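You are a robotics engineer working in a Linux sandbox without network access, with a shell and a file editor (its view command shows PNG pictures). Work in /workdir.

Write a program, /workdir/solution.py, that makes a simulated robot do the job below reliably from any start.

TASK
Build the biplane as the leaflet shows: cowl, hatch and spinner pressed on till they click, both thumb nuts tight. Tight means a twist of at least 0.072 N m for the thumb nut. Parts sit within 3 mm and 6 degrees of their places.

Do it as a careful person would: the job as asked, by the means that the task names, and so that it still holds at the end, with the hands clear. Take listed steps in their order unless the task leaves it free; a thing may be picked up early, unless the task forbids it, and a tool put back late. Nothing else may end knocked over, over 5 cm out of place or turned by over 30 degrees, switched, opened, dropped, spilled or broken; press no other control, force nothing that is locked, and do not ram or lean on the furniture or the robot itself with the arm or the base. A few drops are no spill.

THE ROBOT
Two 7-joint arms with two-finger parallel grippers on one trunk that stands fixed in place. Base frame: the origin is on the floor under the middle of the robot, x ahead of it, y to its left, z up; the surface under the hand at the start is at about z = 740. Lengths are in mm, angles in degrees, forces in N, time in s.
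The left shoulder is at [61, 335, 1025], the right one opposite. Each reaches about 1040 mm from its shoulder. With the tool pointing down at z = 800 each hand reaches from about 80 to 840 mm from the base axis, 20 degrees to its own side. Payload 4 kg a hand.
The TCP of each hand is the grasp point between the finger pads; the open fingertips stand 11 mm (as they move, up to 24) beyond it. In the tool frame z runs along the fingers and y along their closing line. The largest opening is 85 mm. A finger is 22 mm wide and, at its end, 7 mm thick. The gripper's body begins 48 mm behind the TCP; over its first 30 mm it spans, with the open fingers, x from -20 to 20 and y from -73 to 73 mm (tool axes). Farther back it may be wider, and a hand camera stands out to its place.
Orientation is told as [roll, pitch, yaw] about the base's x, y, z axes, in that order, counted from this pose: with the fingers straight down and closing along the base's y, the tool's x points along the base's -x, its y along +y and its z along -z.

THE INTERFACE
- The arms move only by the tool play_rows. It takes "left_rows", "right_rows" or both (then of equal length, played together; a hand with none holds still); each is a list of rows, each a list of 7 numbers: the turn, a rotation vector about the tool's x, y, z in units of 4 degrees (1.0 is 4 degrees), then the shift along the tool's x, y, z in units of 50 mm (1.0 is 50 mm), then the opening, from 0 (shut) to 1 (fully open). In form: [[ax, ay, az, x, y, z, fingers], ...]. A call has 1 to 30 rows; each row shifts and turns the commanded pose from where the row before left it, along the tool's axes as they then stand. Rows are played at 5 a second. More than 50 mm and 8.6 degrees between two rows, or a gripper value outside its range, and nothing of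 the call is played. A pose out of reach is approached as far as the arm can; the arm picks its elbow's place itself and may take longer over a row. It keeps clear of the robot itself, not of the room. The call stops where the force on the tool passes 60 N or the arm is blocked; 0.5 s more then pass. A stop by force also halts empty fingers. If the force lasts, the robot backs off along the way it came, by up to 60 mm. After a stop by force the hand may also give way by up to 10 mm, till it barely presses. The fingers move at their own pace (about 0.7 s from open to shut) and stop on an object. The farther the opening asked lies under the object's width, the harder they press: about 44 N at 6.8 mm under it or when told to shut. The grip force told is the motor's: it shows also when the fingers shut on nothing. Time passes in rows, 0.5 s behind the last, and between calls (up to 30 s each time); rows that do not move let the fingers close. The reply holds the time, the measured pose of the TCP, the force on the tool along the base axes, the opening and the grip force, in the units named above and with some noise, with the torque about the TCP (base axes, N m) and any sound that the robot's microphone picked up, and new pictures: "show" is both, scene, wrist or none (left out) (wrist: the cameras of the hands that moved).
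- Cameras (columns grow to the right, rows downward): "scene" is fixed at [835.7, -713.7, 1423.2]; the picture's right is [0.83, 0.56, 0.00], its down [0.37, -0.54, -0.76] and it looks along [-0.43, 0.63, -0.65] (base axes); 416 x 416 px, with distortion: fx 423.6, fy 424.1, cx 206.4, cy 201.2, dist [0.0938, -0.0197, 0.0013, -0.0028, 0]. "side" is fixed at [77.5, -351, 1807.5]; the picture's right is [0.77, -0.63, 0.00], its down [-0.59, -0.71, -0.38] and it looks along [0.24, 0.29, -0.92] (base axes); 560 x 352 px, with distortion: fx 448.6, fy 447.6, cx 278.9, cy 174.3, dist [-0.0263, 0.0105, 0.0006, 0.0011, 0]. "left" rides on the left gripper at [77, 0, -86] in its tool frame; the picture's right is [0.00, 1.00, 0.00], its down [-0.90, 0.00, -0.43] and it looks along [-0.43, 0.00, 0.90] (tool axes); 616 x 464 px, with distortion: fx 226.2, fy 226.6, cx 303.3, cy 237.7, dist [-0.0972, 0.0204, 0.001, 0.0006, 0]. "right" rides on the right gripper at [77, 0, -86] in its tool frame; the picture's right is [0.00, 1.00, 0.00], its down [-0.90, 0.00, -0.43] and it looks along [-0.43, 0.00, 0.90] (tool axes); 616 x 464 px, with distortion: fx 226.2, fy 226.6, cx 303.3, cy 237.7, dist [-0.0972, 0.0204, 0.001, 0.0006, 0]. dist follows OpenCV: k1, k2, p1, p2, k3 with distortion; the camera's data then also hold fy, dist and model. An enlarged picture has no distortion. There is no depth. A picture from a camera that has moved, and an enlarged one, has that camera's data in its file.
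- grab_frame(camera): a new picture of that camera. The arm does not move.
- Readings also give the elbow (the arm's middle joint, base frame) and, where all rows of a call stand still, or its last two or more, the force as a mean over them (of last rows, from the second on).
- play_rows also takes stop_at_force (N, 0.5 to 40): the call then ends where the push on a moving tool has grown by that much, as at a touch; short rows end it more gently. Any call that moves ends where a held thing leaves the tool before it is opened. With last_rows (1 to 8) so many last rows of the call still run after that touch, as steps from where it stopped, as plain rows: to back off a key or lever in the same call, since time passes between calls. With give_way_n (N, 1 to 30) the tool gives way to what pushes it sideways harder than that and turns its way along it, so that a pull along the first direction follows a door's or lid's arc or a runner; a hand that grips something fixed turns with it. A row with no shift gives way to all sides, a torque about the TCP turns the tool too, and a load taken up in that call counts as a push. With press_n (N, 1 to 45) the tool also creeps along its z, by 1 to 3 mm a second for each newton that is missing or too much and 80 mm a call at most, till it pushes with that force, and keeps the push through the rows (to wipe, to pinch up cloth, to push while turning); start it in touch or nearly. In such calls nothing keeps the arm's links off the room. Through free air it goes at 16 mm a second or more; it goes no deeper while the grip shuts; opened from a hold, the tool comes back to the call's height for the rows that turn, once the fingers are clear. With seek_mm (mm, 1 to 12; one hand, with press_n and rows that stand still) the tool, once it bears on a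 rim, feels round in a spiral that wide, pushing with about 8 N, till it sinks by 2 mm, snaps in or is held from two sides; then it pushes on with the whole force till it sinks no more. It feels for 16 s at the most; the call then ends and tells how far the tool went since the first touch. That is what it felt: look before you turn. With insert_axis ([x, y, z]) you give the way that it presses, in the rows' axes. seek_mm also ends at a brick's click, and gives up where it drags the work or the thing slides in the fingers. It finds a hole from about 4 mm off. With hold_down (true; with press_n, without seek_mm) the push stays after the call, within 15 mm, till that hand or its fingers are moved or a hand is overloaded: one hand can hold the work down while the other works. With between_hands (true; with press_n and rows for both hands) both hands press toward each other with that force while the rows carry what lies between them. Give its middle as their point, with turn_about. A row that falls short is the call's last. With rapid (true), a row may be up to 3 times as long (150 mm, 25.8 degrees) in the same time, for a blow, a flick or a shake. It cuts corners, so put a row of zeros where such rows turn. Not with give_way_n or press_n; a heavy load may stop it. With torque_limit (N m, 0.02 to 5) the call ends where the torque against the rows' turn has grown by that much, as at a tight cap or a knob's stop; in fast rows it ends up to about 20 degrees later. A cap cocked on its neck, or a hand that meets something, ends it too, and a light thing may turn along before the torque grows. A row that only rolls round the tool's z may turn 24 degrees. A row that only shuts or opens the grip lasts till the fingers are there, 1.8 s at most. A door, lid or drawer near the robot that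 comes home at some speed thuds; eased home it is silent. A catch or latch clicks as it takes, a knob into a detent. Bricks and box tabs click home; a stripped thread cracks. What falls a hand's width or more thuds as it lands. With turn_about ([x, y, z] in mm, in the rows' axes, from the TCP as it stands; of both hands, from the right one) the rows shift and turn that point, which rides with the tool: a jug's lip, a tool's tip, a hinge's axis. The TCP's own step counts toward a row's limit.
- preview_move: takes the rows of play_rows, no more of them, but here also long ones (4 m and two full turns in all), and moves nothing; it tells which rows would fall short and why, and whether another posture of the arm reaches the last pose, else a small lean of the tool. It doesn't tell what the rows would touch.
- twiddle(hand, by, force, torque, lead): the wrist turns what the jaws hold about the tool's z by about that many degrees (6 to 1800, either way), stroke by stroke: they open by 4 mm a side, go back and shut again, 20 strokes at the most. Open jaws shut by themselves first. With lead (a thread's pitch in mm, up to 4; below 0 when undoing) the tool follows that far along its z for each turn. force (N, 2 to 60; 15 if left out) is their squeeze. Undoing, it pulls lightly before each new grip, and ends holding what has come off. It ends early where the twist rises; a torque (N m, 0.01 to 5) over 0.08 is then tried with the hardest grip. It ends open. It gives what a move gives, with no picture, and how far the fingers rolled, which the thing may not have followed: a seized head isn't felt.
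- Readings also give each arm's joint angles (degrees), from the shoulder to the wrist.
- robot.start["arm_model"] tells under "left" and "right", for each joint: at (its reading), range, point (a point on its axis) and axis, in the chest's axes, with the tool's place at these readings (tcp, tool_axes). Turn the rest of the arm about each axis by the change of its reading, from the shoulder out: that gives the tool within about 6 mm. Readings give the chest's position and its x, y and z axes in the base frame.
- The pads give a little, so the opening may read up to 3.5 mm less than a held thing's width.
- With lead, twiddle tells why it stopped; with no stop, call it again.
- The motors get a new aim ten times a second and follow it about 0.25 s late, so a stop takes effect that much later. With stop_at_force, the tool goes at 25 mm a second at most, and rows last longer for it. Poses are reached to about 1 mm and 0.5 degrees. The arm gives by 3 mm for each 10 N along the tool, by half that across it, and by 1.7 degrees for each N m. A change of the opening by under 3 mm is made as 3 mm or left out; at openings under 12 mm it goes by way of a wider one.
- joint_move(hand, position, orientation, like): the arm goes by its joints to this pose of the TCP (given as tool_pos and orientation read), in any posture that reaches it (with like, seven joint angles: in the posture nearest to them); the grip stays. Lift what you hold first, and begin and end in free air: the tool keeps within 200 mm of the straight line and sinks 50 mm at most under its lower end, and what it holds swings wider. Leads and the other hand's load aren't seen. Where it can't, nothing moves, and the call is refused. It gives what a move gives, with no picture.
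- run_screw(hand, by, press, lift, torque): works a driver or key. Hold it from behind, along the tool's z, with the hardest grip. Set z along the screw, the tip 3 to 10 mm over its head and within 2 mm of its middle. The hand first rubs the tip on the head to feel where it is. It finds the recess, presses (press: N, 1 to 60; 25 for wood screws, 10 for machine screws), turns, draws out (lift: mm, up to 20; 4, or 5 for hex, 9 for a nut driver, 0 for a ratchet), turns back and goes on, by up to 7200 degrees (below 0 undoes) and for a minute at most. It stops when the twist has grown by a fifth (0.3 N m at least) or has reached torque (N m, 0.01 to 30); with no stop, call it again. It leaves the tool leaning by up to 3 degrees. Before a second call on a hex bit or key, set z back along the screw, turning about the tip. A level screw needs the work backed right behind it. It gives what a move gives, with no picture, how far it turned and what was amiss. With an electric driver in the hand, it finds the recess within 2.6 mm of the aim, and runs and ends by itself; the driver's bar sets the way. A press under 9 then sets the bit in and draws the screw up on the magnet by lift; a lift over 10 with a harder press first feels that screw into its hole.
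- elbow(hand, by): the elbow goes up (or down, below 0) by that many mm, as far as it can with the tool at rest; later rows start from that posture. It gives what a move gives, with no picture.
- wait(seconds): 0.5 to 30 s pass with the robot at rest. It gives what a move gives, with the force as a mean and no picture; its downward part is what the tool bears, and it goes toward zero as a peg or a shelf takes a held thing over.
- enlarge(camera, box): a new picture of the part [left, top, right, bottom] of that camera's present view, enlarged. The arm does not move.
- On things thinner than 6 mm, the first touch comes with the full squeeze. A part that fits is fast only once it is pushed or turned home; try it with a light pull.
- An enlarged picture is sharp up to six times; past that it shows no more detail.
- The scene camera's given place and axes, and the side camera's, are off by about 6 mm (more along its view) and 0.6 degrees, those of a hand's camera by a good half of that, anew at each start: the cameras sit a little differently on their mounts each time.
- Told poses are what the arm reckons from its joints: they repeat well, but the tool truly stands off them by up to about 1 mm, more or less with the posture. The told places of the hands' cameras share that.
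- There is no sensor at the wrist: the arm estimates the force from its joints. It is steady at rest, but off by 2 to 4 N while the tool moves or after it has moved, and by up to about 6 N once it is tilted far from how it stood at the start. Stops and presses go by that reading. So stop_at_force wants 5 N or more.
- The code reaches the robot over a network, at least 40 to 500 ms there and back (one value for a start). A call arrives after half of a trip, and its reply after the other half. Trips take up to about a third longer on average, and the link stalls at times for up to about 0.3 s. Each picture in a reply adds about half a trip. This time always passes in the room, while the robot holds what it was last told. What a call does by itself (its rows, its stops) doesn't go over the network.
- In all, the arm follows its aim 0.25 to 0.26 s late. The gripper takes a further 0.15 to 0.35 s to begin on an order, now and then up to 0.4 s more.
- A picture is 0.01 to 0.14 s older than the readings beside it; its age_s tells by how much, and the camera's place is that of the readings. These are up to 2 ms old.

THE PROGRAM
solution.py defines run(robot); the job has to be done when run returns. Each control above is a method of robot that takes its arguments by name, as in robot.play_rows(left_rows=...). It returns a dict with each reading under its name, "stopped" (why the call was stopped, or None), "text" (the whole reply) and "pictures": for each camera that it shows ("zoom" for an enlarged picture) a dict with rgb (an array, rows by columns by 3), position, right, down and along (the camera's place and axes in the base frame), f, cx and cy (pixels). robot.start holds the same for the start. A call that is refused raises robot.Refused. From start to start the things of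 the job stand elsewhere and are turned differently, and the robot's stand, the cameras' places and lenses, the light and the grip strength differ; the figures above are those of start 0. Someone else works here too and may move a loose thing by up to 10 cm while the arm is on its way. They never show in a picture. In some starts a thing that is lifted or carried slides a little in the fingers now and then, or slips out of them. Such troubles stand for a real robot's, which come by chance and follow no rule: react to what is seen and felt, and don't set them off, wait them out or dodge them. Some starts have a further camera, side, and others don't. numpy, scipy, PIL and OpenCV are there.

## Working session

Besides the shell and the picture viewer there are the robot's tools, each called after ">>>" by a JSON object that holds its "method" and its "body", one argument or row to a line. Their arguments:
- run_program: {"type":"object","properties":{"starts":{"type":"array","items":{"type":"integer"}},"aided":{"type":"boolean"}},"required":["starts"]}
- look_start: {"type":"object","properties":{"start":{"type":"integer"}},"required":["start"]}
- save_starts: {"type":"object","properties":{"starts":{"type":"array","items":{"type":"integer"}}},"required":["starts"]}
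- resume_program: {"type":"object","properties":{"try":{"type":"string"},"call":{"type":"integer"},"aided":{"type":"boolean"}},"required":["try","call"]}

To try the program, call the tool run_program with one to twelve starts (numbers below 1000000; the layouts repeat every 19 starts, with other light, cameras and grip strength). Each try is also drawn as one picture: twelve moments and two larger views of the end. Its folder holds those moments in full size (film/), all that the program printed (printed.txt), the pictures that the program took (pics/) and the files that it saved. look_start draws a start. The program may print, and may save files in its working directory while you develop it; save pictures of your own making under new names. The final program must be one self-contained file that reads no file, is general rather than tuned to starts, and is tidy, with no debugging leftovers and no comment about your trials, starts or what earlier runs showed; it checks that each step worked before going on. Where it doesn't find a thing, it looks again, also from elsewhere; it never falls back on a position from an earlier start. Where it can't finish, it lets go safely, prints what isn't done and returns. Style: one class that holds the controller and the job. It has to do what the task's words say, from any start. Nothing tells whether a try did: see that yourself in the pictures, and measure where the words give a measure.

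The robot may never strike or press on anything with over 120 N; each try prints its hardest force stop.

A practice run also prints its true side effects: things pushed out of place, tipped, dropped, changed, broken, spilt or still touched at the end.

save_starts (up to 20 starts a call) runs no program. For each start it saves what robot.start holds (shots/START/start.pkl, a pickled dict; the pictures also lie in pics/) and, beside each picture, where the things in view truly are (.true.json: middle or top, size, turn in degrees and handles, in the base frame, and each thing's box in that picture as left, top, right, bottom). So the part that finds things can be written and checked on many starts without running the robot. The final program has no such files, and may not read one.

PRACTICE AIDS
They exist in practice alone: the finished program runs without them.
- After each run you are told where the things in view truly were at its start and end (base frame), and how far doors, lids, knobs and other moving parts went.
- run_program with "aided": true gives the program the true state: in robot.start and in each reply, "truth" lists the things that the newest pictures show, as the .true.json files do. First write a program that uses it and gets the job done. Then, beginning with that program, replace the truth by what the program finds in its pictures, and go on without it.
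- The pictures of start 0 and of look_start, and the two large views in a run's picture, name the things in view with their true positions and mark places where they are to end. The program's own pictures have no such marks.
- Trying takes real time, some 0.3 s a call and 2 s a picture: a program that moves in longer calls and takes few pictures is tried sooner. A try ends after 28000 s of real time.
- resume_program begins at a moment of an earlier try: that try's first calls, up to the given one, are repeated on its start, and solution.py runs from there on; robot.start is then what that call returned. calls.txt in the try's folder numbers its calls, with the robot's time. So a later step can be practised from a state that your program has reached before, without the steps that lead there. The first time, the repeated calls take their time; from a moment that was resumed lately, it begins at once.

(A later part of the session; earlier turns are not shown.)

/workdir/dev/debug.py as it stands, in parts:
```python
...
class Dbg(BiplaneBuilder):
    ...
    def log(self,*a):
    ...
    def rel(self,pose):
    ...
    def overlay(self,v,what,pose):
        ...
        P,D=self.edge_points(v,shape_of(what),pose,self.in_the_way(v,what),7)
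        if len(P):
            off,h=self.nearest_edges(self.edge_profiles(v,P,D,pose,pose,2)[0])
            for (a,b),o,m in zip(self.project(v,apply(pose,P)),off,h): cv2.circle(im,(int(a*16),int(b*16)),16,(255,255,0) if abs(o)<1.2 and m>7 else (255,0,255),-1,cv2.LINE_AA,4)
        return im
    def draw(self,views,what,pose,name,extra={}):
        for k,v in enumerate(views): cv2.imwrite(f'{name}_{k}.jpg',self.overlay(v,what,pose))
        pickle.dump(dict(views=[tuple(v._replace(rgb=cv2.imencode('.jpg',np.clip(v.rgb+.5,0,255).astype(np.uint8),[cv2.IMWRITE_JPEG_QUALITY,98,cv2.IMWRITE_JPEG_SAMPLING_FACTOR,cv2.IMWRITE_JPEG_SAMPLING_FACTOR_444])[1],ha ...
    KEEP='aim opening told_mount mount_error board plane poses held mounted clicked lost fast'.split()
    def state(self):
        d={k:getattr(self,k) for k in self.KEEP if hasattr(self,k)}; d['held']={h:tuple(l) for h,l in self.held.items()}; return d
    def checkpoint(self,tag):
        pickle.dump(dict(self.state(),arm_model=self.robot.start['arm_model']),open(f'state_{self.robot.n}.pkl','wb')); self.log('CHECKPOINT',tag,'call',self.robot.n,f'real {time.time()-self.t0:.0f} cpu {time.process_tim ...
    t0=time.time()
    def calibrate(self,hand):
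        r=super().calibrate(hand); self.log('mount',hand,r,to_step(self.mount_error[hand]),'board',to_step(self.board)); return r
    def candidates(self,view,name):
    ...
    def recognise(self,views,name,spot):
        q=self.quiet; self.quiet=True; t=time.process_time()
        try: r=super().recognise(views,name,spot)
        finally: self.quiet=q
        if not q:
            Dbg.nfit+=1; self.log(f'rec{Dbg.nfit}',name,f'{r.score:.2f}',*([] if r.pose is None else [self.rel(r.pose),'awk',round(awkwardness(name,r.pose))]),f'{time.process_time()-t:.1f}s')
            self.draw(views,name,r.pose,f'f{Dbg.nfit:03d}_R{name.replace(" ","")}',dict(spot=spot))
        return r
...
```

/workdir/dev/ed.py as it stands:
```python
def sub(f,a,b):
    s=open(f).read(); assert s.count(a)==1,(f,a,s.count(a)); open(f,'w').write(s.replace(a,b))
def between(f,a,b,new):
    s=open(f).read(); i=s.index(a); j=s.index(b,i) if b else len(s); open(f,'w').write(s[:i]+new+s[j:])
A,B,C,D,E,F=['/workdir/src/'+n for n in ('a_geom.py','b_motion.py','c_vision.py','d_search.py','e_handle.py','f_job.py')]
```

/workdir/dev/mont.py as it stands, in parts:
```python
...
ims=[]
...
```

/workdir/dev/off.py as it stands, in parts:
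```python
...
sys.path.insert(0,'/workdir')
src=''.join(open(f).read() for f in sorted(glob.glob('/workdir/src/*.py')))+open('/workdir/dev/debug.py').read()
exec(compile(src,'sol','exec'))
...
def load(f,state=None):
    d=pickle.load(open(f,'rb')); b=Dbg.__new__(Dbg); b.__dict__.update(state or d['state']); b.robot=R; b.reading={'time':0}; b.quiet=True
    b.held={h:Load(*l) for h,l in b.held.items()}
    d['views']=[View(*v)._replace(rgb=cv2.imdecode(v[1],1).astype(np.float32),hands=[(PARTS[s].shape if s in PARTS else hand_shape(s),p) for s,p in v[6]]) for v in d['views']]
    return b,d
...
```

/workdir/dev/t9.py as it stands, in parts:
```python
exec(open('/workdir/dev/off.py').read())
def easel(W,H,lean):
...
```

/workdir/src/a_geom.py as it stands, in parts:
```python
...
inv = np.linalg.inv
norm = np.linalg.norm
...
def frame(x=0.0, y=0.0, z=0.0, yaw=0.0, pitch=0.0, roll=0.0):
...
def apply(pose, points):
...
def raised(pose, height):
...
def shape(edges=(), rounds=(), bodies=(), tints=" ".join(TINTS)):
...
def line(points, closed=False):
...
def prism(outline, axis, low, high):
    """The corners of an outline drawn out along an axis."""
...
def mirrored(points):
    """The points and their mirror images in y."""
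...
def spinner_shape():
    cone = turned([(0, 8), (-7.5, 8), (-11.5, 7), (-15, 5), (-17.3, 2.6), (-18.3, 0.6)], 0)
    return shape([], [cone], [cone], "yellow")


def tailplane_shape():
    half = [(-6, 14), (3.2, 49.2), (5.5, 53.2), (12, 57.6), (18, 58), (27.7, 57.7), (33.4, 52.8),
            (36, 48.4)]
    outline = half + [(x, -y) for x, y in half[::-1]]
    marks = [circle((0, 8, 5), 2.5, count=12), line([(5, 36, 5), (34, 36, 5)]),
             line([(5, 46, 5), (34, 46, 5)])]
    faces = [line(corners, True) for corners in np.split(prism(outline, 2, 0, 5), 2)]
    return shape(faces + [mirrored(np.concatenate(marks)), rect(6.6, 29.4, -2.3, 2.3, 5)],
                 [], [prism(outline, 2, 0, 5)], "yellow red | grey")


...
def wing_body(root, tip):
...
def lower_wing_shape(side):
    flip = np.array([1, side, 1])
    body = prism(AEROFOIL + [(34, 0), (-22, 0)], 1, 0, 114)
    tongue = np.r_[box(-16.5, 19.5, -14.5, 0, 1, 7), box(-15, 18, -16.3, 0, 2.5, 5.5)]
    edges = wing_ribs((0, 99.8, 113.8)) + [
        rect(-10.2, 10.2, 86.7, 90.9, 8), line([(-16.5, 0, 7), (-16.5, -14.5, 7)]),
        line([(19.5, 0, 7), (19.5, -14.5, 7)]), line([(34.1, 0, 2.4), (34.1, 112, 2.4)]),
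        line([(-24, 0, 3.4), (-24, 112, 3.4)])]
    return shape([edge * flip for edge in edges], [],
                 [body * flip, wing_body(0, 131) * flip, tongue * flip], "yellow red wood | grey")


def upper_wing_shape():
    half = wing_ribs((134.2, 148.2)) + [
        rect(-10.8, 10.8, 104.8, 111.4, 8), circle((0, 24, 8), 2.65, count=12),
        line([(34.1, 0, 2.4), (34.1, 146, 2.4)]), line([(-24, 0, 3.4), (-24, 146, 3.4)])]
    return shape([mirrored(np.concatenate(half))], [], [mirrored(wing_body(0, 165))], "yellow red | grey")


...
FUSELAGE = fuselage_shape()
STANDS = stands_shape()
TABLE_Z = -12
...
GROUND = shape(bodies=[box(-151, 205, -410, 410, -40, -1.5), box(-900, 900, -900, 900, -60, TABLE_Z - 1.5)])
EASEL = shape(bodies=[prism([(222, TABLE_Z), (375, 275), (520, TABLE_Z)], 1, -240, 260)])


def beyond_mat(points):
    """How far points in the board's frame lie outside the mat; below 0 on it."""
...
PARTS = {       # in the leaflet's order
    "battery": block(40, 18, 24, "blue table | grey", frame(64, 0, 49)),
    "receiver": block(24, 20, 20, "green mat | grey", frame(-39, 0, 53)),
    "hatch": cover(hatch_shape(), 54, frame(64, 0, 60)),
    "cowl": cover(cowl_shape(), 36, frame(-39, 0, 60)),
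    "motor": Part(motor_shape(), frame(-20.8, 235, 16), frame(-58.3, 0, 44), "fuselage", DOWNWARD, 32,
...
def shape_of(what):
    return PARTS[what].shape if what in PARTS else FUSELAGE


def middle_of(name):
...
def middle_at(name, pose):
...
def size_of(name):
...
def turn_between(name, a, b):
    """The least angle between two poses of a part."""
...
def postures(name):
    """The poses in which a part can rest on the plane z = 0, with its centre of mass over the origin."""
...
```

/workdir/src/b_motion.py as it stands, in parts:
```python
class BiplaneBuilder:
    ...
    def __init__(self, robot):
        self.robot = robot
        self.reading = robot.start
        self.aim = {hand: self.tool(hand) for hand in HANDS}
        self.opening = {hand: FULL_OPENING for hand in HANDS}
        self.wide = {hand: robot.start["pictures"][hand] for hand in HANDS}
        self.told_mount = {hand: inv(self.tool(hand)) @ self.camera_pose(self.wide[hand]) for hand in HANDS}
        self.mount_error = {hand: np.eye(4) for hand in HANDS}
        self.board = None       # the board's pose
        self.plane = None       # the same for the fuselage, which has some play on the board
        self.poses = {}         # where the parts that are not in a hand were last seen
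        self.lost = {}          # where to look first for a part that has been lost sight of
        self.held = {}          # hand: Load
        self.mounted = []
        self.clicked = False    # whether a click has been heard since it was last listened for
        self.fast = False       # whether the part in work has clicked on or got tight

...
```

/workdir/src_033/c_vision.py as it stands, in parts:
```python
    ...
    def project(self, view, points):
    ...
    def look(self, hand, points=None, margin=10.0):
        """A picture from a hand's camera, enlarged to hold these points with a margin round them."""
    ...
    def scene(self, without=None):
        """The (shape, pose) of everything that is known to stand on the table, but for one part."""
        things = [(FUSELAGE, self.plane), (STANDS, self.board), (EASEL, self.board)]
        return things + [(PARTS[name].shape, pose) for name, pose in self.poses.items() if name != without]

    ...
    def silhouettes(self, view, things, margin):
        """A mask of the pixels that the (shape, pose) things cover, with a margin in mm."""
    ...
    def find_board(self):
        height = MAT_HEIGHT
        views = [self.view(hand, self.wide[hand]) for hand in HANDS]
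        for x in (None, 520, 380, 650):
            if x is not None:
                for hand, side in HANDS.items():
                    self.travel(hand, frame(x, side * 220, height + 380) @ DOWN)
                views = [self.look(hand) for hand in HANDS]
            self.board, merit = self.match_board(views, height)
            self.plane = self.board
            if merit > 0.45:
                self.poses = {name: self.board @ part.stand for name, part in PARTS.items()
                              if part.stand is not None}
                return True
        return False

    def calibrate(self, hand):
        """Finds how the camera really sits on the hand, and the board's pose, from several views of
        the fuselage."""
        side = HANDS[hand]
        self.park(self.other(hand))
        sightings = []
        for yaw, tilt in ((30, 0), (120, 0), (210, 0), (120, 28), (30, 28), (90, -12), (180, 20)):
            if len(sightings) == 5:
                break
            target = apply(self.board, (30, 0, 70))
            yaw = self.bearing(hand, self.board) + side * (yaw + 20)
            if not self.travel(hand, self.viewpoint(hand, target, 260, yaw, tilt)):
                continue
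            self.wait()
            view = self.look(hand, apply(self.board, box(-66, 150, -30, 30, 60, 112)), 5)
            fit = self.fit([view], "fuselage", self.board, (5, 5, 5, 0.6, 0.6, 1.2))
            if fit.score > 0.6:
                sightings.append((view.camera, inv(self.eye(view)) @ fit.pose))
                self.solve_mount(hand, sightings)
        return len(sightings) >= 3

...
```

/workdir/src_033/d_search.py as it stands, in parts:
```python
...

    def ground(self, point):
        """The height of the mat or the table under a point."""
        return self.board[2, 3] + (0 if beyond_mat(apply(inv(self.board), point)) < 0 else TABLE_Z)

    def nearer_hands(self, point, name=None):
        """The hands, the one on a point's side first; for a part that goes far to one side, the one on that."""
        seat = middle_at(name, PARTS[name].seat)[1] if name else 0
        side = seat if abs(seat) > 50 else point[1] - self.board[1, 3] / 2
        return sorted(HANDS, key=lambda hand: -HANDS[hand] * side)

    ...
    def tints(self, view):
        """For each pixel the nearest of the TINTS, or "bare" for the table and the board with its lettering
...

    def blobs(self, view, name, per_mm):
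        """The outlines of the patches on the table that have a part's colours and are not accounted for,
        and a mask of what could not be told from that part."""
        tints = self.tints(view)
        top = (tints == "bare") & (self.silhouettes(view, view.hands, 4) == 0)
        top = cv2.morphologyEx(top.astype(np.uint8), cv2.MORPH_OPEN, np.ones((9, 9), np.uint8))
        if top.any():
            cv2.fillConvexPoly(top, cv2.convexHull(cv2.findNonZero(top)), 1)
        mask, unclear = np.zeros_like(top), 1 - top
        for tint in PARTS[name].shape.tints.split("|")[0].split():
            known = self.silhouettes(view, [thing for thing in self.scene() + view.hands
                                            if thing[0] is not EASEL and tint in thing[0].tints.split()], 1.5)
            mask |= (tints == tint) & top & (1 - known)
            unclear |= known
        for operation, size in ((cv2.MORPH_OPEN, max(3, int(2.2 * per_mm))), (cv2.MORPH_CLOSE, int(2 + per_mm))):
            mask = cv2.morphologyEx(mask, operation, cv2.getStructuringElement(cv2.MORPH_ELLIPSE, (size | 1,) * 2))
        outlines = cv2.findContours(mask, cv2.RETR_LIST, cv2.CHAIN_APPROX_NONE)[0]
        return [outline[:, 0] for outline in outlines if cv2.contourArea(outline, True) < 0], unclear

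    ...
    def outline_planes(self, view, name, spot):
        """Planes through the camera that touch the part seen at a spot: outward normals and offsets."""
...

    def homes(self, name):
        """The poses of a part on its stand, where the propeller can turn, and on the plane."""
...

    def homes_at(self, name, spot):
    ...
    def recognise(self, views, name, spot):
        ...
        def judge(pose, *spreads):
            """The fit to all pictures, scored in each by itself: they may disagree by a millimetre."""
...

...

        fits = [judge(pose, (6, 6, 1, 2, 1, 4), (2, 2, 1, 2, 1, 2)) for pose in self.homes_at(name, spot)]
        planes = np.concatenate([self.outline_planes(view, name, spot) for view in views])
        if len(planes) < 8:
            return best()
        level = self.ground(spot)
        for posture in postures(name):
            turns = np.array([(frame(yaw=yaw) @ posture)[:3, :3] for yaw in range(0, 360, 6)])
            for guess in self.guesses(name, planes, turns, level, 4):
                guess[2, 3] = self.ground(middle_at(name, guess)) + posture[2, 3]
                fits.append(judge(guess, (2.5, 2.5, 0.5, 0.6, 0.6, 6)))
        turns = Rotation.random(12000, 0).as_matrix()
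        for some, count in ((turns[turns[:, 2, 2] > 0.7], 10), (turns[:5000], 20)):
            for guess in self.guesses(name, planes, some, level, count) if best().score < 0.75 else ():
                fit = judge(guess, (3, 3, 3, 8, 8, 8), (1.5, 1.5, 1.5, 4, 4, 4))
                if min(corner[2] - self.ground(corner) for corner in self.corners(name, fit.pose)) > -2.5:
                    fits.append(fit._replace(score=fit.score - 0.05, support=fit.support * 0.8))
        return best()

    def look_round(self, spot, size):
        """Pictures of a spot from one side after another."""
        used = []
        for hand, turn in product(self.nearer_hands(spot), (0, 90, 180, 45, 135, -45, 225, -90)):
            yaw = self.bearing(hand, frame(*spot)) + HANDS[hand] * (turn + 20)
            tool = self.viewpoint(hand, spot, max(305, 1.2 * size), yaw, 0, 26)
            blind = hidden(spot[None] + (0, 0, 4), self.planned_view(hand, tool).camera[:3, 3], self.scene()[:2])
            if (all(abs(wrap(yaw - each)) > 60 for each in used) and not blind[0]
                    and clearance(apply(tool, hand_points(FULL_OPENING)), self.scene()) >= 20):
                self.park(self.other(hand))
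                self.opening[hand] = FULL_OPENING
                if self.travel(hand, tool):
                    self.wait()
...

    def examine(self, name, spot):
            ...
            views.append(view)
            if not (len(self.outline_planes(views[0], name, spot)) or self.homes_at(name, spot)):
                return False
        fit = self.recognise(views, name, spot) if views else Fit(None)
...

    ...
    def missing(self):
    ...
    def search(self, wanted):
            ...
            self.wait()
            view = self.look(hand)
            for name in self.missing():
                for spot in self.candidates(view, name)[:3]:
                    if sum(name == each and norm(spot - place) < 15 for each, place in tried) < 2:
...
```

View /tmp/m.png

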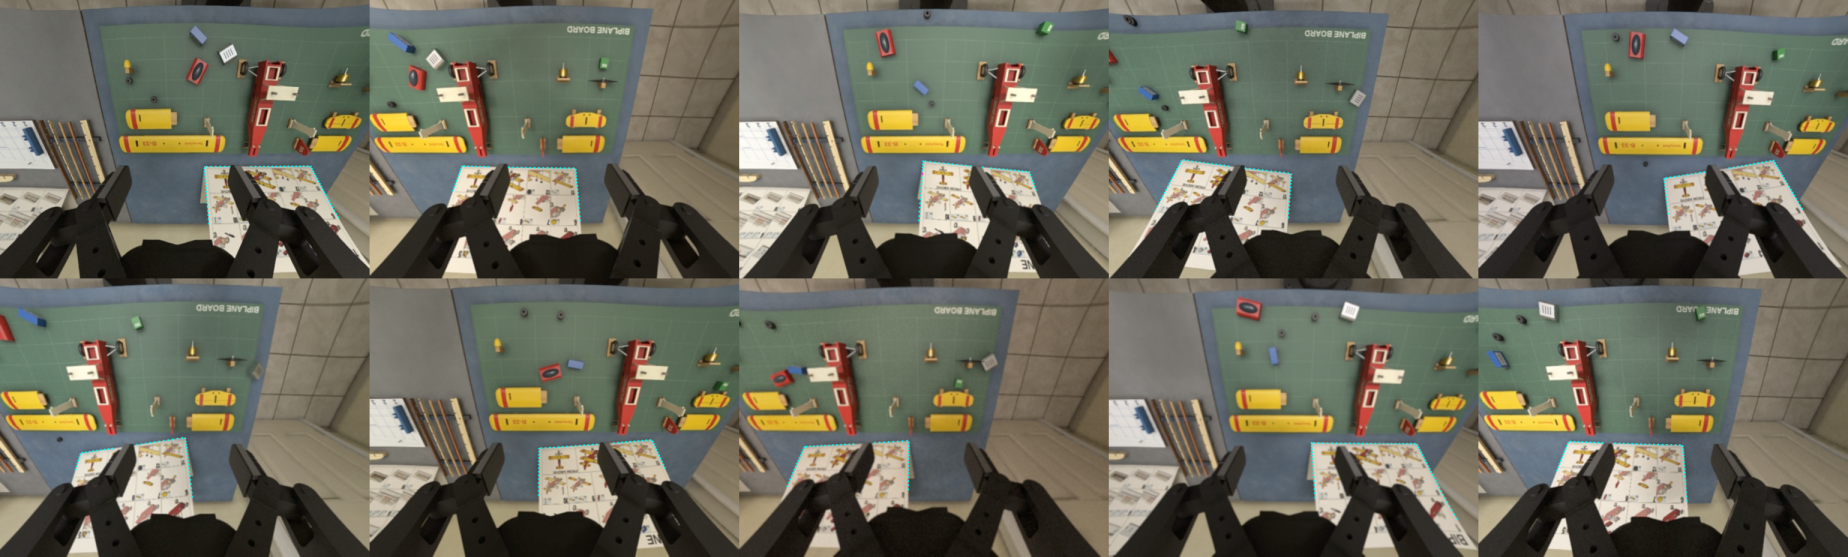

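```bash
cd /workdir; rm -rf src_040; cp -r src src_040; python3 - <<'E'
exec(open('/workdir/dev/ed.py').read())
sub(A,'''EASEL = shape(bodies=[prism([(222, TABLE_Z), (375, 275), (520, TABLE_Z)], 1, -240, 260)])
''','''EASEL = shape([line([(0, -210, 5), (0, 210, 5), (148.5, 210, 262), (148.5, -210, 262)], True)],
              bodies=[prism([(0, 0), (0, 5), (148.5, 262), (300, 0)], 1, -210, 210)])
''')
sub(A,'''    return PARTS[what].shape if what in PARTS else FUSELAGE''','''    return PARTS[what].shape if what in PARTS else {"fuselage": FUSELAGE, "easel": EASEL}[what]''')
sub(A,'''"yellow red wood | grey")''','''"yellow red wood | gold grey")''')
sub(A,'''[mirrored(wing_body(0, 165))], "yellow red | grey")''','''[mirrored(wing_body(0, 165))], "yellow red | gold grey")''')
sub(A,'''[prism(outline, 2, 0, 5)], "yellow red | grey")''','''[prism(outline, 2, 0, 5)], "yellow red | gold grey")''')
sub(A,'''    return shape([], [cone], [cone], "yellow")''','''    return shape([], [cone], [cone], "yellow gold | grey")''')
sub(B,'''        self.plane = None       # the same for the fuselage, which has some play on the board
''','''        self.plane = None       # the same for the fuselage, which has some play on the board
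        self.easel = None       # and for the leaflet's easel
''')
sub(C,'''(STANDS, self.board), (EASEL, self.board)]''','''(STANDS, self.board), (EASEL, self.easel)]''')
sub(C,'''            self.plane = self.board
            if merit''','''            self.plane, self.easel = self.board, self.board @ frame(230, 15, TABLE_Z)
            if merit''')
sub(C,'''    def calibrate(self, hand):''','''    def find_easel(self, view):
        """Takes note of where the easel stands behind the board, if a picture from high above shows it."""
        fits = [self.fit([view], "easel", self.board @ frame(265, y, TABLE_Z), (15, 25, 0.5, 0.2, 0.5, 6))
                for y in (-60, 0, 60, 120)]
        best = max(fits, key=lambda fit: fit.support)
        if best.score > 0.85 and best.support > 80:
            self.easel = best.pose

    def calibrate(self, hand):''')
between(D,'    def ground(self, point):','    def nearer_hands','''    def ground(self, points):
        """The height of the mat or the table under points."""
        return self.board[2, 3] + TABLE_Z * (beyond_mat(apply(inv(self.board), points)) > 0)

''')
between(D,'    def blobs(self','    def homes(self','''    def evidence(self, view, name):
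        """For each pixel how much it speaks for a part or, below 0, against it."""
        tints, (sought, _, further) = self.tints(view), PARTS[name].shape.tints.partition("|")
        free = self.silhouettes(view, view.hands, 2) == 0
        top = cv2.morphologyEx(((tints == "bare") & free).astype(np.uint8), cv2.MORPH_OPEN, np.ones((9, 9), np.uint8))
        if top.any():
            cv2.fillConvexPoly(top, cv2.convexHull(cv2.findNonZero(top)), 1)
        weights = np.where(tints == "bare", -1, -0.4)
        for tint in (sought + further).split():
            known = self.silhouettes(view, [thing for thing in self.scene() if tint in thing[0].tints.split()], 1.5)
            weights = np.where(tints == tint, (1 - known) * top * (1 if tint in sought else 0.4), weights)
        return (weights * free).astype(np.float32)

    def candidates(self, view, name):
        """The places that a picture from high above suggests for a part, the likeliest first."""
        eye, found, mask = self.eye(view), [], (self.evidence(view, name) == 1).astype(np.uint8)
        for operation in (cv2.MORPH_OPEN, cv2.MORPH_CLOSE):
            mask = cv2.morphologyEx(mask, operation, cv2.getStructuringElement(cv2.MORPH_ELLIPSE, (3, 3)))
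        for outline in cv2.findContours(mask, cv2.RETR_EXTERNAL, cv2.CHAIN_APPROX_NONE)[0]:
            rays = self.rays(view, outline) @ eye[:3, :3].T
            points = eye[:3, 3] + rays * (self.board[2, 3] + 8 - eye[2, 3]) / np.minimum(rays[:, 2:], -0.1)
            (x, y), radius = cv2.minEnclosingCircle(points[:, :2].astype(np.float32))
            spot = np.array([x, y, self.board[2, 3] + 8])
            outside, size = max(beyond_mat(apply(inv(self.board), spot)), 0), 2 * radius / size_of(name)
            if 0.35 < size < 1.6 and outside < 160:
                found.append((abs(np.log(size)) + outside / 100, spot))
        return [spot for _, spot in sorted(found, key=lambda entry: entry[0])]

    def matches(self, sights, name, turns, spot, reach):
        """For each of these turns the pose within reach of a spot in which a part's silhouettes cover most of
        the evidence in the (view, evidence) sights.  Gives the merits and the poses, best first."""
        size, half = size_of(name), 32
        bodies = [body - middle_of(name) for body in PARTS[name].shape.bodies]
        corners, breaks = np.concatenate(bodies), np.cumsum([len(body) for body in bodies])[:-1]
        steps, heights = np.linspace(-reach, reach, 29), np.linspace(0, 45 + size / 2, 28)
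        places = np.stack(np.meshgrid(spot[0] + steps, spot[1] + steps, heights), axis=-1).reshape(-1, 3)
        heights = places[:, 2].copy()
        places[:, 2] += self.ground(places)
        windows, found = [], []
        for view, evidence in sights:
            centre, scale = self.project(view, spot), 48 * norm(spot - view.camera[:3, 3]) / size / view.lens[0]
            cells = np.rint((self.project(view, places) - centre) * scale).astype(int)
            margin = min(np.abs(cells).max(), 70)
            warp = np.c_[np.eye(2) * scale, half + margin - centre * scale]
            window = cv2.warpAffine(cv2.GaussianBlur(evidence, (0, 0), 0.5 / scale), warp, (2 * (half + margin) + 1,) * 2)
            windows.append((view, centre, scale, window, np.clip(cells + margin, 0, 2 * margin) @ (1, 2 * margin + 1)))
        for turn in turns:
            points = corners @ turn.T
            afloat = heights + points[:, 2].min()
            merit = -np.maximum(afloat, -30 * (afloat + heights[1]))
            for view, centre, scale, window, cells in windows:
                outline = np.zeros((4 * half + 2,) * 2, np.float32)
                pixels = (self.project(view, spot + points) - centre) * scale + half + 0.25
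                for body in np.split(np.rint(pixels * 32).astype(np.int32), breaks):
                    cv2.fillConvexPoly(outline, cv2.convexHull(body), 1, shift=4)
                outline = cv2.resize(outline, None, fx=0.5, fy=0.5, interpolation=cv2.INTER_AREA)
                merit += cv2.matchTemplate(window, outline, cv2.TM_CCORR).ravel()[cells]
            pose = frame(*places[merit.argmax()])
            pose[:3, :3] = turn
            found.append((merit.max(), pose @ frame(*-middle_of(name))))
        return [pose for _, pose in sorted(found, key=lambda entry: -entry[0])]

    @staticmethod
    def distinct(name, poses, count):
        """The first few poses that are turned differently."""
        chosen = []
        for pose in poses[:600]:
            if len(chosen) < count and all(turn_between(name, pose, known) > 20 for known in chosen):
                chosen.append(pose)
        return chosen

''')
between(D,'        fits = [judge(pose, (6, 6, 1, 2, 1, 4)','    def look_round','''        fits = [judge(pose, (6, 6, 1, 2, 1, 4), (2, 2, 1, 2, 1, 2)) for pose in self.homes_at(name, spot)]
        sights, size = [(view, self.evidence(view, name)) for view in views], size_of(name)
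        if best().score > 0.85 or not any(self.shows(*sight, spot, size) for sight in sights):
            return best()
        resting = np.array([(frame(yaw=yaw) @ posture)[:3, :3] for posture in postures(name) for yaw in range(0, 360, 6)])
        spot = middle_at(name, self.matches(sights, name, resting[::2], spot, size / 2 + 15)[0])
        for guess in self.distinct(name, self.matches(sights, name, resting, spot, size / 4), 8):
            afloat = self.corners(name, guess)[:, 2].min() - self.ground(middle_at(name, guess))
            fits.append(judge(raised(guess, -afloat), (2.5, 2.5, 0.5, 0.6, 0.6, 5)))
        if best().score < 0.78:
            guesses = self.matches(sights, name, np.r_[resting, Rotation.random(3000, 0).as_matrix()], spot, size / 3)
            for spread in (7, 3):
                jolts = Rotation.from_rotvec(np.random.default_rng(0).normal(0, spread, (30, 3)), degrees=True).as_matrix()
                turns = np.concatenate([jolts @ guess[:3, :3] for guess in self.distinct(name, guesses, 16)])
                guesses = self.matches(sights, name, turns, middle_at(name, guesses[0]), size / 4)
            for guess in self.distinct(name, guesses, 12):
                fit = judge(guess, (2.5, 2.5, 3, 6, 6, 6), (1.5, 1.5, 1.5, 3, 3, 3))
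                corners = self.corners(name, fit.pose)
                if (corners[:, 2] - self.ground(corners)).min() > -2.5:
                    fits.append(fit._replace(score=fit.score - 0.05, support=fit.support * 0.85))
        return best()

    def shows(self, view, evidence, spot, size):
        """Whether there is evidence enough near a spot for a part of this size."""
        per_mm = view.lens[0] / norm(spot - view.camera[:3, 3])
        rows, columns = np.nonzero(cv2.blur(evidence, (3, 3)) > 0.5)
        near = norm(np.c_[columns, rows] - self.project(view, spot), axis=1) < (size / 2 + 15) * per_mm
        return near.sum() > (0.12 * size * per_mm) ** 2

''')
sub(D,'''            if not (len(self.outline_planes(views[0], name, spot)) or self.homes_at(name, spot)):
                return False''','''            if len(views) == 1 and not (self.shows(view, self.evidence(view, name), spot, size_of(name))
                                        or self.homes_at(name, spot)):
                return False''')
sub(D,'''            view = self.look(hand)
            for name in self.missing():''','''            view = self.look(hand)
            self.find_easel(view)
            for name in self.missing():''')
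sub('/workdir/dev/debug.py',"KEEP='aim","KEEP='easel aim")
sub('/workdir/dev/off.py',"b.quiet=True\n","b.quiet=True\n    if not hasattr(b,'easel'): b.easel=easel_of(f,b)\n")
open('/workdir/dev/off.py','a').write('''
_easels={}
def easel_of(f,b):
    d=os.path.dirname(f)
    if d not in _easels:
        _easels[d]=b.board@frame(230,15,-12)
        for g in sorted(glob.glob(d+'/f*_search.pkl'))[:2]:
            c,e=load(g); c.find_easel(e['views'][0]); _easels[d]=c.easel
    return _easels[d]
''')
E
cat > dev/t10.py <<'E'
exec(open('/workdir/dev/off.py').read())
import time
ims=[]
for a in sys.argv[1:]:
    r,n=a.split(':'); f=glob.glob(f'runs/{r if "_" in r else "040_start"+r}/f{int(n):03d}_R*.pkl')[0]
    b,d=load(f); t=time.process_time(); fit=b.recognise(d['views'],d['what'],d['spot'])
    print(a,d['what'],f'{fit.score:.2f}',None if fit.pose is None else b.rel(fit.pose).tolist(),f'{time.process_time()-t:.1f}s',flush=True)
    for v in d['views'][:2]+d['views'][:2-len(d['views'])]:
        im=cv2.resize(b.overlay(v,d['what'],fit.pose),(308,232),interpolation=cv2.INTER_AREA); cv2.putText(im,f'{a} {fit.score:.2f}',(2,12),0,.45,(255,255,0),1); ims.append(im)
    if os.environ.get('EV'): ims+=[cv2.resize(cv2.cvtColor((127+127*b.evidence(v,d['what'])).astype(np.uint8),cv2.COLOR_GRAY2BGR),(308,232)) for v in (d['views']*2)[:2]]
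C=4 if os.environ.get('EV') else 6
while len(ims)%C: ims.append(ims[0]*0)
cv2.imwrite('/tmp/m.png',np.vstack([np.hstack(ims[i:i+C]) for i in range(0,len(ims),C)]))
E
python3 dev/t10.py 152:161 152:190 152:292 153:196 155:75 157:81 157:142 157:254 158:114 160:110 160:684 160:701 161:86 162:95
```

```text
152:161 propeller 0.90 [-94.9, 161.6, 7.3, -179.7, 0.9, 0.1] 2.4s
152:190 spinner 0.45 [-64.8, -343.9, 8.0, -38.3, 175.9, 0.0] 7.8s
152:292 right strut 0.84 [58.2, -115.3, 6.8, -83.0, 50.0, -48.0] 2.8s
153:196 left nut 0.24 [-110.0, 143.8, 7.9, -19.1, 75.0, -43.6] 11.1s
155:75 motor 0.91 [14.1, 59.3, 15.3, -86.3, 39.9, -55.7] 3.5s
157:81 propeller 0.89 [-94.6, 149.4, 6.7, 156.8, 88.4, 0.6] 2.3s
157:142 fin 0.00 None 0.4s
157:254 fin 0.00 None 0.4s
158:114 fin 0.78 [230.6, 23.6, -9.4, -35.3, 106.4, -105.8] 2.5s
160:110 tailplane 0.91 [145.7, 150.1, 17.9, -9.4, 159.8, 1.9] 13.1s
160:684 tailplane 0.95 [145.3, 151.5, 17.1, -11.6, 160.6, 2.5] 12.8s
160:701 left strut 0.95 [39.6, -220.0, 6.2, -71.5, -71.0, 68.2] 3.2s
161:86 motor 0.67 [-33.0, -1.6, 75.8, -0.2, -69.1, 0.7] 12.1s
162:95 motor 0.91 [-77.8, 181.2, 17.0, -178.7, -0.1, -21.5] 3.3s
```

View /tmp/m.png

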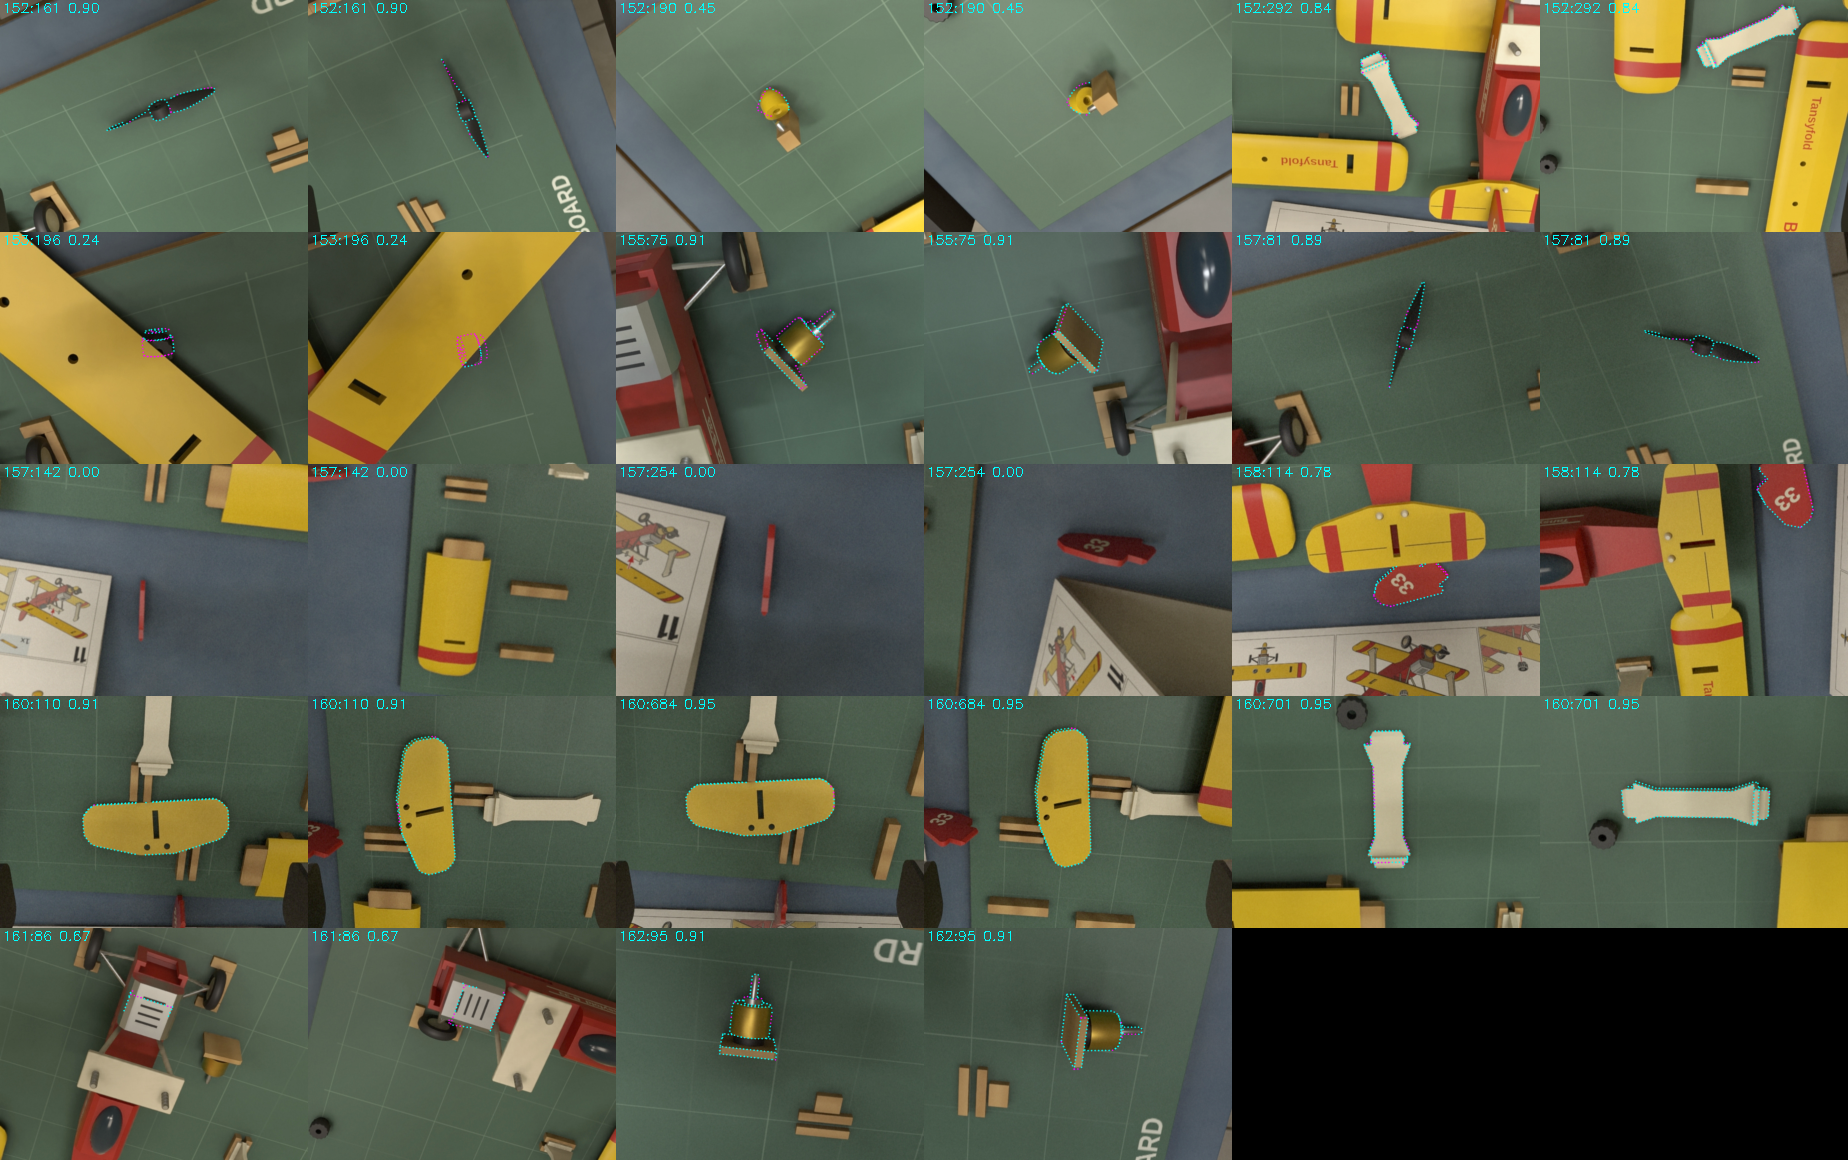

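```bash
cd /workdir; EV=1 python3 dev/t10.py 152:190 152:193 157:142 157:254; python3 - <<'E'
exec(open('/workdir/dev/off.py').read())
for f in ['runs/040_start157/f254_Rfin.pkl']:
    b,d=load(f); print(b.rel(b.easel), apply(inv(b.board),d['spot']))
for n in PARTS: print(n,[np.round(p[2,:3],2).tolist() for p in postures(n)])
E
python3 dev/mont.py /tmp/m2.png 2 1.3 runs/040_start152/f190_R*_[01].jpg
```

```text
152:190 spinner 0.45 [-64.8, -343.9, 8.0, -38.3, 175.9, 0.0] 6.0s
152:193 spinner 0.36 [-42.3, -335.9, 30.4, 0.1, -3.5, -0.2] 5.6s
157:142 fin 0.00 None 0.3s
157:254 fin 0.00 None 0.3s
[230.  15. -12.   0.   0.   0.] [276.52249806 178.68379571  45.60253285]
battery [[0.0, 1.0, -0.01], [-0.0, 0.0, -1.0], [0.0, 0.0, 1.0], [0.0, 0.71, 0.71], [1.0, 0.0, -0.01]]
receiver [[-0.0, 0.0, -1.0], [0.0, 1.0, -0.01], [0.0, 0.0, 1.0], [1.0, 0.0, -0.01], [0.0, 0.71, 0.71]]
hatch [[0.0, 0.0, 1.0], [0.0, -0.38, -0.93], [0.0, -1.0, 0.0], [1.0, 0.0, 0.0]]
cowl [[0.0, 0.0, 1.0], [-0.0, 0.0, -1.0], [-1.0, 0.0, 0.0], [0.0, -1.0, 0.0]]
motor [[-1.0, 0.0, 0.0], [0.2, -0.98, -0.0], [0.24, 0.0, -0.97]]
propeller [[-1.0, 0.0, 0.0], [1.0, 0.0, 0.0], [-0.0, 0.0, -1.0]]
spinner [[-1.0, 0.0, 0.0], [-0.0, 0.0, -1.0]]
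tailplane [[0.0, 0.0, 1.0], [-0.0, 0.0, -1.0], [-1.0, 0.0, 0.0], [1.0, 0.0, 0.0]]
fin [[0.0, 1.0, 0.0], [0.0, -1.0, 0.0], [0.9, 0.0, -0.43]]
left wing [[0.0, 0.0, 1.0], [-0.0, 0.0, -1.0], [-1.0, 0.0, 0.04]]
right wing [[0.0, 0.0, 1.0], [-0.0, 0.0, -1.0], [-1.0, 0.0, 0.04]]
left strut [[0.0, -1.0, -0.05], [-1.0, 0.0, 0.0]]
right strut [[0.0, -1.0, -0.05], [-1.0, 0.0, 0.0]]
upper wing [[0.0, 0.0, 1.0], [-0.0, 0.0, -1.0], [0.48, 0.0, -0.88], [0.86, 0.0, 0.51], [-1.0, 0.0, 0.04]]
left nut [[-0.0, 0.0, -1.0], [0.0, 0.0, 1.0], [-1.0, 0.0, 0.0]]
right nut [[-0.0, 0.0, -1.0], [0.0, 0.0, 1.0], [-1.0, 0.0, 0.0]]
```

View /tmp/m.png

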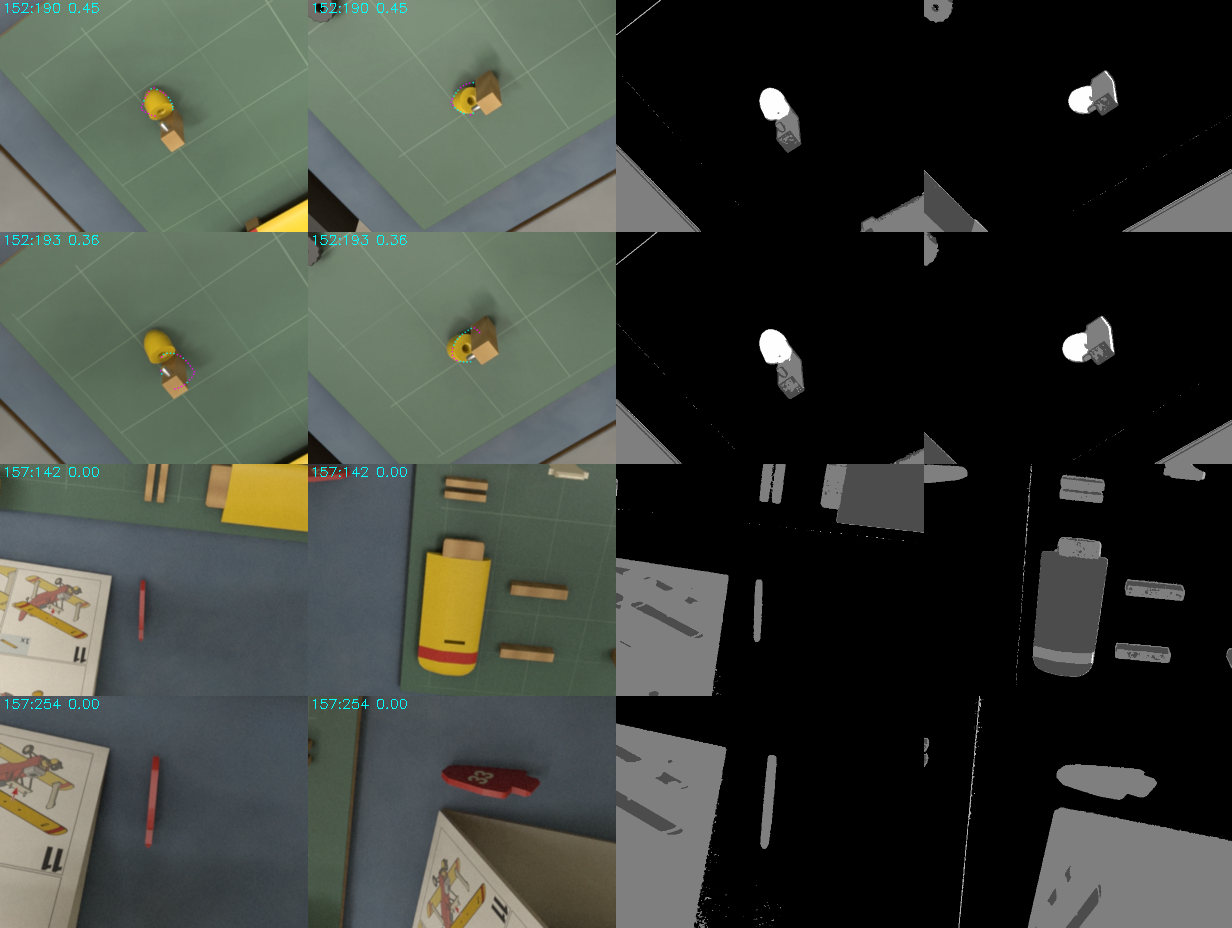

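```bash
cd /workdir; python3 - <<'E'
exec(open('/workdir/dev/off.py').read())
for d in sorted(glob.glob('runs/040_start*')):
    o=[]
    for g in sorted(glob.glob(d+'/f*_search.pkl'))[:2]:
        b,e=load(g); fits=[b.fit(e['views'],"easel", b.board @ frame(265, y, TABLE_Z), (15, 25, 0.5, 0.2, 0.5, 6)) for y in (-60,0,60,120)]
        f=max(fits,key=lambda f:f.support); o.append((round(float(f.score),2),int(f.support),b.rel(f.pose)[[0,1,5]].round().tolist()))
    print(d[-3:],o)
b,d=load('runs/040_start152/f190_Rspinner.pkl'); n='spinner'
s=[(v,b.evidence(v,n)) for v in d['views']]
G=b.distinct(n,b.matches(s,n,Rotation.random(3000,0).as_matrix(),d['spot'],12),4)
ims=[]
for g in G:
    f=b.fit(d['views'],n,g,(1.5,1.5,1.5,5,5,5),frame(*middle_at(n,g))); print(round(f.score,2),b.rel(g)[:3],g[:3,0].round(2),b.corners(n,f.pose)[:,2].min()-752)
    for v in d['views']:
        c=b.project(v,middle_at(n,g)).astype(int); ims.append(cv2.resize(b.overlay(v,n,f.pose)[c[1]-70:c[1]+70,c[0]-70:c[0]+70],None,fx=3,fy=3,interpolation=cv2.INTER_CUBIC))
cv2.imwrite('/tmp/m.png',np.vstack([np.hstack(ims[i::2]) for i in (0,1)]))
E
```

```text
152 [(0.97, 81, [248.0, -9.0, -5.0]), (0.98, 78, [248.0, -9.0, -5.0])]
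153 [(1.0, 97, [266.0, 80.0, -1.0]), (1.0, 79, [266.0, 80.0, -1.0])]
154 [(1.0, 93, [244.0, -41.0, 2.0]), (1.0, 93, [244.0, -42.0, 2.0])]
155 [(1.0, 108, [246.0, 10.0, -4.0]), (1.0, 107, [246.0, 10.0, -4.0])]
156 [(0.99, 79, [265.0, 1.0, -8.0]), (1.0, 91, [266.0, 3.0, -8.0])]
157 [(1.0, 72, [256.0, -64.0, -3.0]), (1.0, 72, [256.0, -64.0, -3.0])]
158 [(1.0, 79, [274.0, 18.0, -2.0]), (1.0, 86, [272.0, 18.0, -2.0])]
159 [(1.0, 88, [271.0, 12.0, 11.0]), (1.0, 77, [272.0, 14.0, 10.0])]
160 [(1.0, 100, [254.0, 92.0, 3.0]), (1.0, 97, [253.0, 92.0, 3.0])]
161 [(1.0, 85, [262.0, -46.0, 5.0]), (1.0, 86, [262.0, -46.0, 4.0])]
162 [(1.0, 113, [253.0, 75.0, -1.0]), (1.0, 88, [254.0, 77.0, -1.0])]
163 [(1.0, 94, [273.0, -4.0, 11.0]), (1.0, 93, [273.0, -4.0, 11.0])]
0.6 [ -60.6 -341.5    6.7] [-0.39 -0.26 -0.88] 2.5060823312990124
0.78 [ -55.7 -339.3   16.2] [0.53 0.08 0.85] 0.27758431679103523
0.55 [ -57.1 -338.8   14.7] [0.27 0.32 0.91] -2.1954027218055217
0.7 [ -53.3 -340.3   16.3] [ 0.78 -0.03  0.62] 2.1137880150035926
```

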